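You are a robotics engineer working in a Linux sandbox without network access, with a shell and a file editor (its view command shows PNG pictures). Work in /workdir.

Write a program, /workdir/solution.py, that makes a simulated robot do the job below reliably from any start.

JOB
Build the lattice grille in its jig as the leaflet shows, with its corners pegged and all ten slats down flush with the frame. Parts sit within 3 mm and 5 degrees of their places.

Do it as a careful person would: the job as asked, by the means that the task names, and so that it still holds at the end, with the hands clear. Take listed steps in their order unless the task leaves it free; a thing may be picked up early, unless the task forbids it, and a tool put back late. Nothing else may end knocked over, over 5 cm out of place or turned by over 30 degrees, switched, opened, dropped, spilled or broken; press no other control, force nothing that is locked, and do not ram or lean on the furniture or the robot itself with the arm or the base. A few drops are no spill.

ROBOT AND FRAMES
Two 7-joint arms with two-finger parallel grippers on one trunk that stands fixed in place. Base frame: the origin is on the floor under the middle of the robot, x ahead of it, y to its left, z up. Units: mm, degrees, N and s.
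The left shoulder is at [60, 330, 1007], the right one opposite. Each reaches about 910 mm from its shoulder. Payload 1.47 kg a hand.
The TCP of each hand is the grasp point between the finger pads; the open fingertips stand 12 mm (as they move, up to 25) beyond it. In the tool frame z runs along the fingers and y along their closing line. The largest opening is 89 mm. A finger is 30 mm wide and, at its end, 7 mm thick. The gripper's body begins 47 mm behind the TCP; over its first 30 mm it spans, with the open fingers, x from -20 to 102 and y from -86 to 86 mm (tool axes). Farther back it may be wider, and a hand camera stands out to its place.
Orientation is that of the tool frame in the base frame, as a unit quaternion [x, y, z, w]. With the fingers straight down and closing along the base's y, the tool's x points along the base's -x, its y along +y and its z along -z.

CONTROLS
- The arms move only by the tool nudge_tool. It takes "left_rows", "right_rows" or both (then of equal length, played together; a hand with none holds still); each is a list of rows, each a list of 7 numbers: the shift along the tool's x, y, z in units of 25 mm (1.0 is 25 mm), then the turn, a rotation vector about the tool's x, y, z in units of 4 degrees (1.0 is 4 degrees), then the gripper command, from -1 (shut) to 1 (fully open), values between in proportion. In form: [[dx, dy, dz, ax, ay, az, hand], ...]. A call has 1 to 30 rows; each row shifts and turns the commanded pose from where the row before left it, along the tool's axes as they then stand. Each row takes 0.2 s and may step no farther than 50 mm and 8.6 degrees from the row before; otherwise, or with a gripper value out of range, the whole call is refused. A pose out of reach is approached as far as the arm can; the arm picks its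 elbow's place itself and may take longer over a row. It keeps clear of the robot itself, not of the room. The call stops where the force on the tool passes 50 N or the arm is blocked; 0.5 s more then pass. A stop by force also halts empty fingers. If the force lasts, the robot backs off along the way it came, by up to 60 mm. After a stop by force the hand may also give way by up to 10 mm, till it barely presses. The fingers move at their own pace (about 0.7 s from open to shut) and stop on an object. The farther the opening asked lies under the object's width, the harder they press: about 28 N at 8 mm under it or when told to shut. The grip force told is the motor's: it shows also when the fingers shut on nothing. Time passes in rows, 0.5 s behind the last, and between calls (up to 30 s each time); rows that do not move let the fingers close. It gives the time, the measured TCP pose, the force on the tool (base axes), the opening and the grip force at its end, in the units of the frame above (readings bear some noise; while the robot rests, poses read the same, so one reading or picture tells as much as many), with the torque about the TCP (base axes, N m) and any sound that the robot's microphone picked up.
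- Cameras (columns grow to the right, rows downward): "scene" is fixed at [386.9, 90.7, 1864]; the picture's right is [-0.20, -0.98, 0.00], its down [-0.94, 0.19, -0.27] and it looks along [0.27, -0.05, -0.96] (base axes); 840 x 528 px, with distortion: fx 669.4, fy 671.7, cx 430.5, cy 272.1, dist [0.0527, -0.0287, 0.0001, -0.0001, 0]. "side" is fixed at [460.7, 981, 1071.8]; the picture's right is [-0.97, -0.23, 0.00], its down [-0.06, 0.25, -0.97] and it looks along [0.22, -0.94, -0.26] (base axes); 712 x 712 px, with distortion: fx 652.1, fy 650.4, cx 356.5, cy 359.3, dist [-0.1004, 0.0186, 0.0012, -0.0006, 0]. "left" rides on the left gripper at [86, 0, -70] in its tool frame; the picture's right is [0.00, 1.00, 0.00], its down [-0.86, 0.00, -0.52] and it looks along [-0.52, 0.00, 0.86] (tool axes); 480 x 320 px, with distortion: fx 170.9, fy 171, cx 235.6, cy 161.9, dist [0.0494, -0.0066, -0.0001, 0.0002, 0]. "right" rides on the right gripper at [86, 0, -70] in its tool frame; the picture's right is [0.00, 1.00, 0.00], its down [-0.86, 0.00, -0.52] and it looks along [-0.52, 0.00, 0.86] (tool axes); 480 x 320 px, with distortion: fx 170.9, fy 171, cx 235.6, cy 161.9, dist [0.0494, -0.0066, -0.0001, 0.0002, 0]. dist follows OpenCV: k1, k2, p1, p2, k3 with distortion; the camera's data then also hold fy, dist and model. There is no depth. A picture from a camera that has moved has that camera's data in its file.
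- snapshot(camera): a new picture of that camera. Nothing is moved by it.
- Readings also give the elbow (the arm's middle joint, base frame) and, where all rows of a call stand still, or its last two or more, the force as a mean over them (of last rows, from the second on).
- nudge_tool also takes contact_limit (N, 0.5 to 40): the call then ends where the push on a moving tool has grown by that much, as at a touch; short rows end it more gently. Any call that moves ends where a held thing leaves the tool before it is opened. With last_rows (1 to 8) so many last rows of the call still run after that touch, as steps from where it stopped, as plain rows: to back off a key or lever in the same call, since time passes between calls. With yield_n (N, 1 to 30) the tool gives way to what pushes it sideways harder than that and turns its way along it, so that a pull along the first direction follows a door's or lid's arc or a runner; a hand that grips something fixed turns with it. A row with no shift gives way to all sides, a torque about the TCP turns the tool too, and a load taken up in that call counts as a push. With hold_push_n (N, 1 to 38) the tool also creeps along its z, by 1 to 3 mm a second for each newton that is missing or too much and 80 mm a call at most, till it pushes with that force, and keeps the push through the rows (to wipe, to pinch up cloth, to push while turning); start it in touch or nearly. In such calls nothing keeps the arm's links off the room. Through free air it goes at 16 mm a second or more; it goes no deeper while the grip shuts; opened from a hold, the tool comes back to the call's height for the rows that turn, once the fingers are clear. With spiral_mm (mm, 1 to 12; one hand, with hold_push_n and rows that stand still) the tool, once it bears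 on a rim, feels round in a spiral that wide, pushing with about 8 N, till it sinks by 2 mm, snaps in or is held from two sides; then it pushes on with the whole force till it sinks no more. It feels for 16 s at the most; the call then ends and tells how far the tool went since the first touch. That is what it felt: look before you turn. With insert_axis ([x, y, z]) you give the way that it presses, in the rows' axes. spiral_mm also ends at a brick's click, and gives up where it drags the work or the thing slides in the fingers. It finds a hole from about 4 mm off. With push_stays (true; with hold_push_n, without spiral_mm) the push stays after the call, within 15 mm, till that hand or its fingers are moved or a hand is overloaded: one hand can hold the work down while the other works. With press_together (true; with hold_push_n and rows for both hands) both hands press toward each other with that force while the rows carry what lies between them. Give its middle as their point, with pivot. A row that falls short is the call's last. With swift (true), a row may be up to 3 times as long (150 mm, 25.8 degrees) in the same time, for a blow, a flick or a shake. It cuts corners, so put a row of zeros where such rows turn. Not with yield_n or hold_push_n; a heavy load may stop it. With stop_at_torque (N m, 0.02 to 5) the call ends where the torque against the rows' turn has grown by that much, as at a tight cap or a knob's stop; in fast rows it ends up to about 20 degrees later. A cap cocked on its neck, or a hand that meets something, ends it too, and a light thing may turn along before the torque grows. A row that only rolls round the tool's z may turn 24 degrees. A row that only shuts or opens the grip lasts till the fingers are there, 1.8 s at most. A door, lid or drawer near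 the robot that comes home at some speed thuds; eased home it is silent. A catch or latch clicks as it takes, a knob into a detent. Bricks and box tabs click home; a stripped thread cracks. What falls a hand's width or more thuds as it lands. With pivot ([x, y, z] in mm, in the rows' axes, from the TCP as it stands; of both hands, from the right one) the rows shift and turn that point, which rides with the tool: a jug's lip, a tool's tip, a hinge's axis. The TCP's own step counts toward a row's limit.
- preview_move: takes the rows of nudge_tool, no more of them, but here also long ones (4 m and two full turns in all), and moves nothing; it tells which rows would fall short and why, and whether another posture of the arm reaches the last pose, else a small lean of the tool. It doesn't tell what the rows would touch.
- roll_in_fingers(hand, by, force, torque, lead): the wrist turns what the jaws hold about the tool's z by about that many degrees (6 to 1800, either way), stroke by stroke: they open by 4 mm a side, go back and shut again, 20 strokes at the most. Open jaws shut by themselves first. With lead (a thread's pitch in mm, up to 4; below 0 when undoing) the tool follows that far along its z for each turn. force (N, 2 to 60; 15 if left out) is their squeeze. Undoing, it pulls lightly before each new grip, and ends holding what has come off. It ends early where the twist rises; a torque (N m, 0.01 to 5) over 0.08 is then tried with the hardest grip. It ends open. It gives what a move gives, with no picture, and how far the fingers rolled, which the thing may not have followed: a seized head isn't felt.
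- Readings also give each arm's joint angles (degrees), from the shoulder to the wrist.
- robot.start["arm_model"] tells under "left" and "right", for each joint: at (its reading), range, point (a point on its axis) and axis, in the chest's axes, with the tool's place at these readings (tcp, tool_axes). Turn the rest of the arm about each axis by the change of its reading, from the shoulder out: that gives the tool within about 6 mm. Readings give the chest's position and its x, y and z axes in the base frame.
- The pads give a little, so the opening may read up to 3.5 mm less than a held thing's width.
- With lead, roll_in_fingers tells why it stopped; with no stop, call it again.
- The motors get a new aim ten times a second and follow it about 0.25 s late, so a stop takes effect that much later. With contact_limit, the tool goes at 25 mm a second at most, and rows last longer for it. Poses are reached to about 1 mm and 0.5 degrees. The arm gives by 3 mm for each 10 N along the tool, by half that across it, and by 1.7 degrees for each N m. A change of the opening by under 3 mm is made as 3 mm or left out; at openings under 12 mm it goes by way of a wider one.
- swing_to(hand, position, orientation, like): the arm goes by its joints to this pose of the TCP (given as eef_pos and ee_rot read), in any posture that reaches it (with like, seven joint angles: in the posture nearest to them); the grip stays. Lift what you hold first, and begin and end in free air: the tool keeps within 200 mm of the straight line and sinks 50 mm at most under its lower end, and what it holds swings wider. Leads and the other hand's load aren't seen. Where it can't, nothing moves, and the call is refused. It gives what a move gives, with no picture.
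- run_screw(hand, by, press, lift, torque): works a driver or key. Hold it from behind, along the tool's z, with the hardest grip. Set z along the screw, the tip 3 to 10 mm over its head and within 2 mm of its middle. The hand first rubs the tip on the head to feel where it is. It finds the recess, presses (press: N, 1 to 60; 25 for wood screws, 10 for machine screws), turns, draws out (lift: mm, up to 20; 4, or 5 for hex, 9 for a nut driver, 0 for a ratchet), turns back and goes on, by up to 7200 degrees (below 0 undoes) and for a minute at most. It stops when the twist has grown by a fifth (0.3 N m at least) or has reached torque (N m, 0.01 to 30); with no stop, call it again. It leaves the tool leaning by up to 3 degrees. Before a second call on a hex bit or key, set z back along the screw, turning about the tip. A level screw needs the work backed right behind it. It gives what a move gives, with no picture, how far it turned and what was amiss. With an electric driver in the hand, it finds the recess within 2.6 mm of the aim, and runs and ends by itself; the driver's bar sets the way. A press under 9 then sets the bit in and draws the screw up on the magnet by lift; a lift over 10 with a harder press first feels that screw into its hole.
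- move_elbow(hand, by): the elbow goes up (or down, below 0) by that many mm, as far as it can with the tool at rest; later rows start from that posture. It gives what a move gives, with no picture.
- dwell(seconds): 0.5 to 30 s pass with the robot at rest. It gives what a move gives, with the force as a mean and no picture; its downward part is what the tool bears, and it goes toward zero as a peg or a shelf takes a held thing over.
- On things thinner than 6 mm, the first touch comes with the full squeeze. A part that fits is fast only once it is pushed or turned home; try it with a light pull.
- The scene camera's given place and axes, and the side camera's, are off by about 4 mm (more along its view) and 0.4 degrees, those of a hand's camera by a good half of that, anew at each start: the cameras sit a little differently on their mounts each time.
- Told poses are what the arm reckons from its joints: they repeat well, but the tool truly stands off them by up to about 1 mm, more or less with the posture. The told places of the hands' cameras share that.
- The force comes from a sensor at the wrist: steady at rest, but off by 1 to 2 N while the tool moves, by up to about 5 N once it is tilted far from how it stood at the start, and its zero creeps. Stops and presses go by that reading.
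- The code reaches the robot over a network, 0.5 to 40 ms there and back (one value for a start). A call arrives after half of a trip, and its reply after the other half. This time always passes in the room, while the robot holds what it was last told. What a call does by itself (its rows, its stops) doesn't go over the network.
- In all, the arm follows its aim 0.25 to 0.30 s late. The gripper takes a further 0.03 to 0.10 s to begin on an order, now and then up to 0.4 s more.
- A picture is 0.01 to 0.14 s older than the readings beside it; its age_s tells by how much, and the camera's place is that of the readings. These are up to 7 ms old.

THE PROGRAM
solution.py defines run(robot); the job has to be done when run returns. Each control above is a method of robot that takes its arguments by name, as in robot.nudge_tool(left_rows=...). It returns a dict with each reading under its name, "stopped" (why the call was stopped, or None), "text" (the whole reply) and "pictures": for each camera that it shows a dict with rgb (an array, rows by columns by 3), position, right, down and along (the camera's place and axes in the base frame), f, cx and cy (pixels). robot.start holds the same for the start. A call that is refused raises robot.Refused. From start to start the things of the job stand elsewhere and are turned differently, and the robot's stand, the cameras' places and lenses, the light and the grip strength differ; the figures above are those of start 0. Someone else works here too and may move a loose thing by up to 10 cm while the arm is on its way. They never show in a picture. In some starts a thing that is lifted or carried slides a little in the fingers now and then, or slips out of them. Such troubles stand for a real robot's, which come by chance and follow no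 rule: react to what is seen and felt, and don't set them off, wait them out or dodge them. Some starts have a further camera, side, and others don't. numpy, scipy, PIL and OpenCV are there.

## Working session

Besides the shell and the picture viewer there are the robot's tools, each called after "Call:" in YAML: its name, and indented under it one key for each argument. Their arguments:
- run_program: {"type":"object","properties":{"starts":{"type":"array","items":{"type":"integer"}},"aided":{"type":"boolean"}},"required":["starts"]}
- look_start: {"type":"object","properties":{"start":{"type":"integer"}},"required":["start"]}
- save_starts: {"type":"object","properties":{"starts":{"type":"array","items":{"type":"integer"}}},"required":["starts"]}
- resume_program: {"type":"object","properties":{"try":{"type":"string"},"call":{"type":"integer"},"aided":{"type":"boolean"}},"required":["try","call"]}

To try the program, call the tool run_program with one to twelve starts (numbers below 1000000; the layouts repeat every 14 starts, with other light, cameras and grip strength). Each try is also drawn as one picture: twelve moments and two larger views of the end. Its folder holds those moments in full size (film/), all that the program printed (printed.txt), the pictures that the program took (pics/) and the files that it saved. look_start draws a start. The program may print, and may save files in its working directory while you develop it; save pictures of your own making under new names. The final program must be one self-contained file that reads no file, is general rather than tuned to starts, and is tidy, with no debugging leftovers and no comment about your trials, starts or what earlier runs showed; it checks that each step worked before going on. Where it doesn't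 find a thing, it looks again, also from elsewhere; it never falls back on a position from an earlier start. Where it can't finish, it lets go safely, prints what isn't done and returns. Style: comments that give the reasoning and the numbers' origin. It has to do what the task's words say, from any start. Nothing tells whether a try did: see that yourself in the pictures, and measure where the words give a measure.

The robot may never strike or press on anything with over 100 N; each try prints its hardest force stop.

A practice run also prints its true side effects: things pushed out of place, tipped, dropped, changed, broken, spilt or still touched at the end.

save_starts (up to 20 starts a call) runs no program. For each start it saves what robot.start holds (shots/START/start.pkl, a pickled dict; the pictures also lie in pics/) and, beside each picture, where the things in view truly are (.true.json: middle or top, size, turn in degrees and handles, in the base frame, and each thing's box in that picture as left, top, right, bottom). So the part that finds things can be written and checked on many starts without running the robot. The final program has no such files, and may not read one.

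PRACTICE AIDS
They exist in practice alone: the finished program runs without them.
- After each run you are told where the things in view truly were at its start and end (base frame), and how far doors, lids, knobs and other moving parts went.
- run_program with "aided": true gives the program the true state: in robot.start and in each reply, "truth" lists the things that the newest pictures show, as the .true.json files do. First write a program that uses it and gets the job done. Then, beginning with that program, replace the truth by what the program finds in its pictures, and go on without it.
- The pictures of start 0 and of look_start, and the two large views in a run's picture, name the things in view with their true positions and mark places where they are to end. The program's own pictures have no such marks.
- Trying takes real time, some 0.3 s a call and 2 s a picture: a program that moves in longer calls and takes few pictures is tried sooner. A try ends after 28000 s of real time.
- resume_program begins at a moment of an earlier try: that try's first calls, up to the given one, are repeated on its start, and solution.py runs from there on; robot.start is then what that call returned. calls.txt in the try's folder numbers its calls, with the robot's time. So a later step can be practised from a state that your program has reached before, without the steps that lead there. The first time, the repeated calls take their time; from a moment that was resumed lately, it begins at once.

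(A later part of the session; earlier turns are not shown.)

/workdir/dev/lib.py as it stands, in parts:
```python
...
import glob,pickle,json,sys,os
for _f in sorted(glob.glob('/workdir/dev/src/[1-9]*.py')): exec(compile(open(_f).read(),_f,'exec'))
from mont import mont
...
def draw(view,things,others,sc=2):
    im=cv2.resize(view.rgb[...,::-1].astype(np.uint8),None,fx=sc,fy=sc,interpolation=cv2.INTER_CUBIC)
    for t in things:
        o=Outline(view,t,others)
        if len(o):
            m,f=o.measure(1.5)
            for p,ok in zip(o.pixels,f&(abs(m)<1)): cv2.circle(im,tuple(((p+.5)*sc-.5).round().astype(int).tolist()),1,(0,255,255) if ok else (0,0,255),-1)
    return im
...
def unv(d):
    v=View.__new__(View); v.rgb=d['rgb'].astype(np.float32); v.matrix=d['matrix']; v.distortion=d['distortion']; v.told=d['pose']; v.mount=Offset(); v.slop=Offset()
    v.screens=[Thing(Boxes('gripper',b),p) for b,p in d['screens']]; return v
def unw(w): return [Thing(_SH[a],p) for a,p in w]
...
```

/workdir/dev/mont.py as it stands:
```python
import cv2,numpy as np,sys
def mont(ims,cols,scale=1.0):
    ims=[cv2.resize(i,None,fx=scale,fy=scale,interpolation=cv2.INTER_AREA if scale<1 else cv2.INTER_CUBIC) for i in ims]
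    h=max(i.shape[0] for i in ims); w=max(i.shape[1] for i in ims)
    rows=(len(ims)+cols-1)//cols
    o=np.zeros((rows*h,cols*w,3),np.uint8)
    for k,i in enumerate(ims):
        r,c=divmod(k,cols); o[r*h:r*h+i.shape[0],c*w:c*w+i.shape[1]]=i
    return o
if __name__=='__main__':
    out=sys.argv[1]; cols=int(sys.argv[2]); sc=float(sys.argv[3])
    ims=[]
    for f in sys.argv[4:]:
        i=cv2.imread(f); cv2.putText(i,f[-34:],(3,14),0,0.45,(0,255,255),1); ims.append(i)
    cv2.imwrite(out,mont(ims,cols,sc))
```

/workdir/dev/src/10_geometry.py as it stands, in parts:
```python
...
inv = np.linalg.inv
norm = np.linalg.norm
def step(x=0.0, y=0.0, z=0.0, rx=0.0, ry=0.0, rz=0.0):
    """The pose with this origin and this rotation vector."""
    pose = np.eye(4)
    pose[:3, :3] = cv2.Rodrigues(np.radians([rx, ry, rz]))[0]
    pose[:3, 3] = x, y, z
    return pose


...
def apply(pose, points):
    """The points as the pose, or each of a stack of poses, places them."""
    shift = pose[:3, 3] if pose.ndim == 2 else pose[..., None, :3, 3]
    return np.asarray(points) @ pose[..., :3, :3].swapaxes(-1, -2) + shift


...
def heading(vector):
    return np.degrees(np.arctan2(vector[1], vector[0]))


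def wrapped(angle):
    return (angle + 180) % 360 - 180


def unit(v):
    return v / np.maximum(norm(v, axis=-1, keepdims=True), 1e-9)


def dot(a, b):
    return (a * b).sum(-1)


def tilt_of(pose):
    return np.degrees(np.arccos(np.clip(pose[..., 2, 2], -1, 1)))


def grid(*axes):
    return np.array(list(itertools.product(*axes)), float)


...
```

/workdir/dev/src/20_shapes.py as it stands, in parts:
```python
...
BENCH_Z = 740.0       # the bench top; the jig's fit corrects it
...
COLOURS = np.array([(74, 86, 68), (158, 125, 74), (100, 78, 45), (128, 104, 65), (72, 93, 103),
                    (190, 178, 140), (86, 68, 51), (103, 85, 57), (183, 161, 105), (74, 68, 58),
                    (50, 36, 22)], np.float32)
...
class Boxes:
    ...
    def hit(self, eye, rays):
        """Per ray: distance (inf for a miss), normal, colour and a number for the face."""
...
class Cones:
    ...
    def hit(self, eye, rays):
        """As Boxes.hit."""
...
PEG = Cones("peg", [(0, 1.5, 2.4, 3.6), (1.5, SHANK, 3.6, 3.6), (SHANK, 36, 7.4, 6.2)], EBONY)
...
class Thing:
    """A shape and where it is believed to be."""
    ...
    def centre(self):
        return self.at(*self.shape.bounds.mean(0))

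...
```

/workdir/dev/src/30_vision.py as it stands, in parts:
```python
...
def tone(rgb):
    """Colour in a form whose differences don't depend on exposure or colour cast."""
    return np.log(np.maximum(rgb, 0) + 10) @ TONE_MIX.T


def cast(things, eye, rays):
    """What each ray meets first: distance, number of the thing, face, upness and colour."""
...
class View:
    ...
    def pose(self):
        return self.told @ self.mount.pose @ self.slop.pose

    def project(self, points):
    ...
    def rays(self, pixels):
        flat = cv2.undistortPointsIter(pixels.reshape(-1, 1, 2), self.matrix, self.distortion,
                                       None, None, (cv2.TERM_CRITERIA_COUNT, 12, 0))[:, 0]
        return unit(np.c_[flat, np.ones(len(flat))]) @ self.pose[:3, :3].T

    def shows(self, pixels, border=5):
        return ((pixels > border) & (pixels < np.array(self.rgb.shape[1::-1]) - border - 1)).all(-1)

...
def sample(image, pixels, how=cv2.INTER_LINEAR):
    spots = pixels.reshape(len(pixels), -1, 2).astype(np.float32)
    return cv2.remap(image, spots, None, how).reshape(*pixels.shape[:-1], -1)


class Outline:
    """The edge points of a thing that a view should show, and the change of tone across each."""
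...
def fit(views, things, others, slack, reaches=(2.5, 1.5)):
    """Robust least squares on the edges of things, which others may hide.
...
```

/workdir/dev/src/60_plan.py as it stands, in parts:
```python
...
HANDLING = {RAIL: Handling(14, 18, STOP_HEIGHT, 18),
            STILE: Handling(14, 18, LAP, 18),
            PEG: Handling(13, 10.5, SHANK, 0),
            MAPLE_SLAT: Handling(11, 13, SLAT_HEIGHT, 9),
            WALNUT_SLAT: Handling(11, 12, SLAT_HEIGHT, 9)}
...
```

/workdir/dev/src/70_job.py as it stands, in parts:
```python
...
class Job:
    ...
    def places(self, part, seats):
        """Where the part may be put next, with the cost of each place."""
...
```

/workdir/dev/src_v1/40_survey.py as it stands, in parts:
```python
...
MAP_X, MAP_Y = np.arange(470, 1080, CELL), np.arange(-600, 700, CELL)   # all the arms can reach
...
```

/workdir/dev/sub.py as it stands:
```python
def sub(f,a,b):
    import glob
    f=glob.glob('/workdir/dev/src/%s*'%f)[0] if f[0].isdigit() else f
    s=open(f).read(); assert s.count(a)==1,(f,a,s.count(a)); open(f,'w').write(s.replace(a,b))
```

```bash
cd /workdir/dev; cat > src/45_stray.py <<'EOF'

# ---------------------------------------------------------------------------
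# Finding a part that has fallen or was moved, however it lies
# ---------------------------------------------------------------------------

# Lights from bright to dim and warm, and how often each lies on an upward
# and on an upright face; counted in pictures of the things at known places.
LIGHTS = np.array([(1.3, 1.32, 1.35), (1, 1, 1), (0.76, 0.75, 0.73), (0.56, 0.53, 0.48),
                   (0.4, 0.35, 0.27), (0.27, 0.22, 0.14)], np.float32)
UPWARD, UPRIGHT = np.array([(15, 55, 20, 6, 3, 1), (0, 1, 5, 25, 40, 29)]) / 100
TONE_SCATTER = np.array([0.1, 0.06, 0.06], np.float32)


def density(miss):
    """How likely a miss of so many sigmas is; pictures have longer tails than a bell."""
    return (1 + dot(miss, miss) / 8) ** -5


class Clues:
    """A view set beside what the known things would show in it."""

    def __init__(self, view, things):
        rows, columns, _ = view.rgb.shape
        pixels = np.stack(np.meshgrid(np.arange(columns), np.arange(rows)), -1).astype(float)
        far, _, _, self.up, self.colour = (a.reshape(rows, columns) for a in cast(
            view.screens + things, view.pose[:3, 3], view.rays(pixels)))
        self.view, self.far = view, far.astype(np.float32)
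        # The nearer upward faces serve as the grey card.
        rgb, card = cv2.GaussianBlur(view.rgb, (0, 0), 0.8), (self.up > 0.8) & (self.colour != HOLE)
        card &= view.on_bench(pixels, far)
        self.tones = tone(rgb / np.median(rgb[card] / COLOURS[self.colour[card]], axis=0))
        self.odds = None

    def weigh(self, shape, earlier=None):
        """Rate each pixel from -1 to 1: does it rather show a stray part of this shape?"""
        stray, known = 0, 0
        for light, upward, upright in zip(LIGHTS, UPWARD, UPRIGHT):
            tones = tone(COLOURS * light)
            stray += density((self.tones - tones[shape.colours[0]]) / TONE_SCATTER) * (upward + upright) / 2
            known += (density((self.tones - tones[self.colour]) / TONE_SCATTER)
                      * np.where(self.up > 0.5, upward, upright))
        if earlier:
            # Where the same thing should show as in an earlier picture, it should look the same.
            same = abs(self.far - earlier.far) < 3
            known[same] = (0.1 * known + 4 * density(2 * (self.tones - earlier.tones) / TONE_SCATTER))[same]
        self.odds = ((2 * stray / (stray + known + 0.002) - 1) * (self.colour != HOLE)).astype(np.float32)
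        return self

    def rate(self, points, normals):
        """How well faces at these points would suit the picture."""
        pixels, way = self.view.project(points), self.view.pose[:3, 3] - points
        hidden = norm(way, axis=-1) > sample(self.far, pixels, cv2.INTER_NEAREST)[..., 0] + 2
        odds = np.where(hidden, -0.3, sample(self.odds, pixels)[..., 0])
        return odds * np.maximum(dot(unit(way), normals), 0) * self.view.shows(pixels)


@functools.cache
def skin(shape):
    """Points all over a shape, from its middle, and the normals there."""
    dice, found = np.random.default_rng(0), []
    while len(found) < 200:
        eye = 1000 * unit(dice.normal(size=3))
        ray = unit(dice.uniform(*shape.bounds) - eye)
        far, normal, _, _ = shape.hit(eye, ray[None])
        if far[0] < np.inf:
            found.append((eye + far[0] * ray - shape.bounds.mean(0), normal[0]))
    return np.array(found).swapaxes(0, 1)


def breed(clues, shape, middles, spreads):
    """Let a crowd of poses drift to where they suit the pictures: the best one and its score.

    In each round the best twenty are scattered anew, by that round's spread in mm.
    """
    (points, normals), dice = skin(shape), np.random.default_rng(0)
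    levers = np.sqrt(dot(points, points)[:, None] - points ** 2).mean(0)
    for spread in spreads:
        spots, facing = apply(middles, points), normals @ middles[:, :3, :3].swapaxes(1, 2)
        scores = 4 * sum(clue.rate(spots, facing) for clue in clues).mean(1)
        best = middles[scores.argsort()[-20:]]
        steps = np.tile(np.eye(4), (300, 1, 1))
        noise = spread * dice.normal(size=(2, 300, 3)) * dice.uniform(0, 1.5, (2, 300, 3))
        steps[:, :3, :3] = Rotation.from_rotvec(noise[0] / levers).as_matrix()
        steps[:, :3, 3] = noise[1] * np.sqrt(shape.size / shape.size.min())
        middles = np.concatenate([best, np.resize(best, steps.shape) @ steps])
    return best[-1], scores.max()


def guess(clues, part):
    """Put the part where, on all the bench, the pictures speak most for it."""
    dice = np.random.default_rng(0)
    spots = grid(MAP_X[::2], MAP_Y[::2], BENCH_Z + np.array([10, 22, 34])).reshape(len(MAP_X[::2]), -1, 3)
    weight = np.maximum(sum(clue.rate(spots, [0, 0, 1]) for clue in clues), 1e-3).ravel() ** 2
    middles = np.array([step(*spot, rz=dice.uniform(0, 360)) @ step(rx=dice.uniform(0, 360))
                        for spot in dice.choice(spots.reshape(-1, 3), 3000, p=weight / weight.sum())])
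    middles[0] = part.pose @ step(*part.shape.bounds.mean(0))
    middle, score = breed(clues, part.shape, middles, np.geomspace(6, 1, 14))
    part.pose = middle @ step(*-part.shape.bounds.mean(0))
    return score


def make_out(clues, part, others):
    """Find which way round and which side up a part lies where it was guessed. True if it does."""
    shape, views, trials = part.shape, [clue.view for clue in clues], []
    to_middle = step(*shape.bounds.mean(0))
    turns = grid([0], (0, 180)) if shape is PEG else grid((0, 180)[:3 - len(shape.turns)], range(0, 360, 90))
    for flip, roll in turns:
        start = part.pose @ to_middle @ step(rz=flip) @ step(rx=roll)
        middle, score = breed(clues, shape, start[None], np.geomspace(2.5, 0.5, 7))
        trial = Thing(shape, middle @ inv(to_middle))
        turn = 300 / shape.size.max()
        fit(views, [trial], others, {trial: [3, 3, 3, 10, turn, turn]}, (5, 4, 2.5, 1.5, 1.5))
        agreement = np.mean([Outline(view, trial, others).agreement() for view in views[1:]])
        trials.append((agreement + score / len(views), agreement, trial.pose))
    part.trials = np.array([t[:2] for t in trials]) #DEV
    _, agreement, part.pose = max(trials, key=lambda trial: trial[0])
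    return agreement > 0.6
EOF
python - <<'EOF'
import sys; sys.path.insert(0,'/workdir/dev')
from sub import sub
sub('45','''        far, _, _, self.up, self.colour = (a.reshape(rows, columns) for a in cast(
            view.screens + things, view.pose[:3, 3], view.rays(pixels)))
''','''        eye, rays = view.pose[:3, 3], view.rays(pixels)
        far, _, _, self.up, self.colour = (
            a.reshape(rows, columns) for a in cast(view.screens + things, eye, rays))
''')
sub('45','''        card &= view.on_bench(pixels, far)
''','''        spots = eye + far[..., None] * rays.reshape(rgb.shape)
        card &= (abs(spots[..., :2] - [700, 0]) < [180, 500]).all(-1)
''')
EOF
cat > d4.py <<'EOF'
from lib import *
import time
def vis(c):
    o=c.odds; im=np.zeros(o.shape+(3,),np.uint8); im[...,2]=np.clip(o,0,1)*255; im[...,1]=np.clip(o,0,1)*255; im[...,0]=np.clip(-o,0,1)*160; return im
def crop(im,v,p,sc,w=200,h=130):
    c=(v.project(p.centre[None])[0]*sc).astype(int); k=0.4 if p.shape is PEG else 1
    w,h=int(w*sc*k),int(h*sc*k)
    return cv2.resize(cv2.getRectSubPix(im,(2*w,2*h),tuple(map(float,c))),(300,195),interpolation=cv2.INTER_AREA)
for r in sys.argv[1:]:
    D=pickle.load(open(glob.glob(f'/workdir/runs/{r}/drops.pkl')[0],'rb')); extra=[]; ims=[]
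    first=Clues(unv(D[0]['first'][0]),unw(D[0]['first'][1]))
    for i,d in enumerate(D):
        t0=time.time()
        w=unw(d['world'])+extra; V=[unv(v) for v in d['views']]; sh=[s for s in HANDLING if s.name==d['name']][0]
        C=[Clues(V[0],w).weigh(sh,first)]+[Clues(v,w).weigh(sh) for v in V[1:]]
        p=Thing(sh,step(600,0,900)); s0=guess(C[:1],p); c0=p.centre
        s1=guess(C,p); c1=p.centre
        ok=make_out(C,p,w); t=d['truth']
        print(r,i,sh.name,'scene %.2f'%s0,c0-p.centre,'all %.2f'%s1,c1-p.centre,ok,'| err',t and (p.centre-t['centre'],round(wrapped(heading(p.pose[:,0])-t['yaw'])),round(tilt_of(p.pose)-t['tilt'])),'%.0fs'%(time.time()-t0))
        print('      ',p.trials[:,0],p.trials[:,1])
        extra.append(p)
        ims+=[crop(vis(C[0]),V[0],p,1,110,72),crop(vis(C[1]),V[1],p,1)]+[crop(draw(v,[p],w),v,p,2) for v in V[1:]]
    cv2.imwrite(f'out/{r}.png',mont(ims,5))
EOF
export OMP_NUM_THREADS=1; python d4.py 017_start6 019_start7 > out/1.txt & python d4.py 018_start5 019_start8 > out/2.txt; wait; cat out/1.txt out/2.txt
```

```text
017_start6 0 maple slat scene 1.32 [-0.2   2.63  1.75] all 4.38 [ 0.31  0.33 -0.17] True | err (array([ 0.6 , -0.75,  0.05]), 0, -1) 6s
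       [2.08 1.59 1.67 1.6 ] [0.98 0.52 0.71 0.52]
017_start6 1 maple slat scene 1.35 [ 1.17  0.58 -3.6 ] all 4.46 [-0.56 -0.13  1.96] True | err (array([ 0.4 , -0.79,  0.28]), -180, 2) 6s
       [2.04 2.01 1.58 2.03] [0.92 0.92 0.64 0.92]
017_start6 2 maple slat scene 1.00 [-3.11 -4.68  8.1 ] all 2.98 [ 0.43 -0.16  3.11] False | err (array([ -4.8 , -17.07,  -1.06]), 180, 18) 6s
       [1.24 1.01 1.05 1.  ] [0.49 0.31 0.51 0.26]
017_start6 3 maple slat scene 1.39 [-2.06  0.44  5.47] all 4.71 [-0.5   1.77  0.11] True | err (array([ 0.9 , -0.37, -0.11]), 180, 1) 6s
       [2.13 2.09 1.67 1.7 ] [0.95 0.95 0.66 0.53]
017_start6 4 maple slat scene 1.00 [ 0.85 -1.83 -5.93] all 3.51 [-0.79 -2.05 -3.6 ] False | err (array([-10.09,  -7.66,  -2.78]), -180, 14) 6s
       [1.35 1.33 0.99 1.35] [0.47 0.47 0.31 0.47]
017_start6 5 maple slat scene 1.08 [ -2.06  23.31 -26.19] all 3.99 [-5.44 14.51 -3.66] True | err (array([ 1.45, -0.45,  0.66]), 1, 1) 6s
       [1.57 1.53 1.8  1.56] [0.53 0.53 0.94 0.53]
019_start7 0 rail scene 0.86 [ 2.74 -2.27 -6.24] all 2.32 [ 3.04 -1.18 -7.85] True | err (array([ 0.18, -0.51, -0.33]), 0, 0) 9s
       [0.77 1.32 0.79 0.92 0.94 1.   0.73 1.35] [0.18 0.85 0.34 0.37 0.46 0.51 0.22 0.9 ]
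019_start7 1 rail scene 0.85 [-25.96  19.41   1.33] all 1.69 [-10.5    8.49  -4.39] False | err (array([-11.68, -64.9 ,  -4.7 ]), -177, 165) 9s
       [0.71 0.72 0.81 0.7  1.01 0.67 0.65 0.71] [0.27 0.3  0.4  0.36 0.6  0.27 0.24 0.35]
019_start7 2 stile scene 0.97 [ 0.05  8.49 -4.52] all 2.73 [-1.27  0.42 -8.21] False | err (array([  2.96, -15.87,  -1.45]), 180, -1) 8s
       [1.25 0.71 1.13 0.91 1.15 0.94 1.19 0.73] [0.56 0.3  0.55 0.43 0.58 0.44 0.55 0.17]
019_start7 3 peg scene 0.68 [ 3.98  0.56 -0.71] all 3.07 [0.86 0.83 1.76] True | err None 5s
       [1.4 0.9] [0.63 0.29]
019_start7 4 peg scene 0.58 [-1.26  3.87  2.09] all 2.01 [  1.23   1.67 -14.39] True | err None 5s
       [1.1  1.22] [0.58 0.7 ]
019_start7 5 walnut slat scene 0.95 [-6.89 -3.08 47.22] all 3.06 [ 3.24 -3.01 -1.01] True | err (array([ 0.17, -0.87, -0.36]), 0, 0) 6s
       [1.76 1.74 1.21 1.76] [0.99 0.99 0.65 0.99]
019_start7 6 maple slat scene 1.40 [ 2.97 -3.44 -5.74] all 4.46 [-1.71 -0.72  0.22] True | err (array([ 0.2 , -0.84, -1.25]), 0, 0) 6s
       [1.94 1.92 1.36 1.93] [0.82 0.82 0.48 0.82]
018_start5 0 peg scene 0.58 [-3.28 -6.06 -2.8 ] all 2.39 [-0.42 -1.39 -1.36] True | err None 5s
       [1.27 0.95] [0.67 0.42]
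018_start5 1 peg scene 0.85 [ 0.99  0.42 10.55] all 3.27 [0.16 0.57 1.79] True | err None 5s
       [1.6  0.96] [0.79 0.4 ]
018_start5 2 peg scene 0.54 [ 0.24 -4.35 -5.26] all 2.20 [-0.24 -0.17  0.25] True | err (array([ 1.95, -1.45, -0.61]), -8, 4) 5s
       [1.19 1.07] [0.64 0.58]
018_start5 3 peg scene 0.94 [ 2.19 -0.78  3.38] all 3.43 [ 0.69 -0.65 -0.6 ] True | err (array([-0.54,  0.33,  0.54]), -150, 2) 5s
       [1.54 1.18] [0.68 0.45]
018_start5 4 walnut slat scene 0.75 [  8.52  -4.16 -11.06] all 2.28 [-0.26  1.28 -0.85] True | err (array([-0.71, -1.56,  0.64]), -179, 1) 7s
       [1.24 1.18 1.   0.73] [0.67 0.67 0.49 0.22]
018_start5 5 walnut slat scene 1.17 [ 4.44 -0.84  2.21] all 4.15 [-0.97 -0.47  0.6 ] True | err (array([-0.06, -1.09, -0.34]), 180, 1) 6s
       [1.93 1.87 1.44 1.92] [0.89 0.88 0.66 0.89]
018_start5 6 walnut slat scene 1.25 [ 0.55 -3.95 -8.15] all 3.58 [-0.85  1.88  0.93] True | err (array([-0.58, -1.25,  0.35]), 1, -2) 7s
       [1.2  1.48 1.11 1.52] [0.3  0.62 0.38 0.63]
018_start5 7 walnut slat scene 0.45 [ 6.2  -0.55 -2.15] all 2.20 [ 5.55 -0.4  -2.92] True | err (array([ 1.31, -1.96,  0.15]), -180, 0) 6s
       [1.43 1.22 1.22 1.42] [0.87 0.69 0.69 0.87]
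018_start5 8 maple slat scene 0.92 [-2.27  0.42  9.  ] all 3.28 [-0.83 -1.33 -0.67] True | err (array([ 0.39, -0.28, -0.35]), 180, 1) 6s
       [1.54 1.45 1.57 1.52] [0.72 0.72 0.88 0.72]
018_start5 9 maple slat scene 1.40 [ 0.17 -2.91  2.71] all 4.92 [-0.15 -2.84  0.27] True | err (array([0.88, 0.03, 0.3 ]), 0, -2) 6s
       [2.12 2.12 1.48 2.12] [0.89 0.9  0.5  0.89]
019_start8 0 rail scene 1.12 [  2.41   0.97 -13.85] all 2.69 [-1.08  0.06 -2.72] True | err (array([-1.2 , -0.64, -0.2 ]), 0, 0) 9s
       [1.56 0.86 1.17 0.88 1.26 0.81 1.19 0.82] [0.88 0.3  0.56 0.26 0.72 0.3  0.55 0.25]
019_start8 1 rail scene 0.99 [-15.4   1.2   9.1] all 2.79 [-14.12   2.12   7.6 ] True | err (array([15.95, -7.78, -0.09]), -180, -11) 9s
       [1.05 1.05 0.69 1.34 0.97 0.79 0.8  0.86] [0.34 0.42 0.12 0.72 0.43 0.18 0.18 0.24]
019_start8 2 stile scene 1.08 [ 3.53 -7.51 -0.96] all 3.57 [ 1.36 -7.14 -0.13] True | err (array([-0.62, -0.47,  0.13]), 0, 0) 8s
       [1.44 0.93 1.59 0.93 1.42 1.07 1.76 0.89] [0.54 0.11 0.77 0.31 0.54 0.23 0.96 0.25]
019_start8 3 peg scene 0.96 [-3.54  1.47 10.  ] all 3.79 [-1.03 -0.59 -2.46] False | err None 5s
       [1.23 1.19] [0.29 0.3 ]
019_start8 4 peg scene 0.90 [ 3.25 -1.81  2.55] all 3.13 [ 0.61 -0.13  0.  ] True | err None 5s
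       [1.69 0.99] [0.9  0.41]
019_start8 5 walnut slat scene 1.08 [ 0.36 -2.63  0.43] all 1.61 [ 2.97  0.69 -3.43] False | err (array([  34.51, -299.56,   24.13]), -134, 91) 5s
       [0.68 0.58 0.53 0.68] [0.28 0.18 0.16 0.28]
019_start8 6 maple slat scene 1.32 [ 1.34 -2.13 -1.49] all 4.44 [-0.9  -4.39 -2.19] True | err (array([-0.57, -0.66, -0.11]), 0, 1) 6s
       [1.73 1.7  1.89 1.39] [0.61 0.61 0.93 0.29]
```

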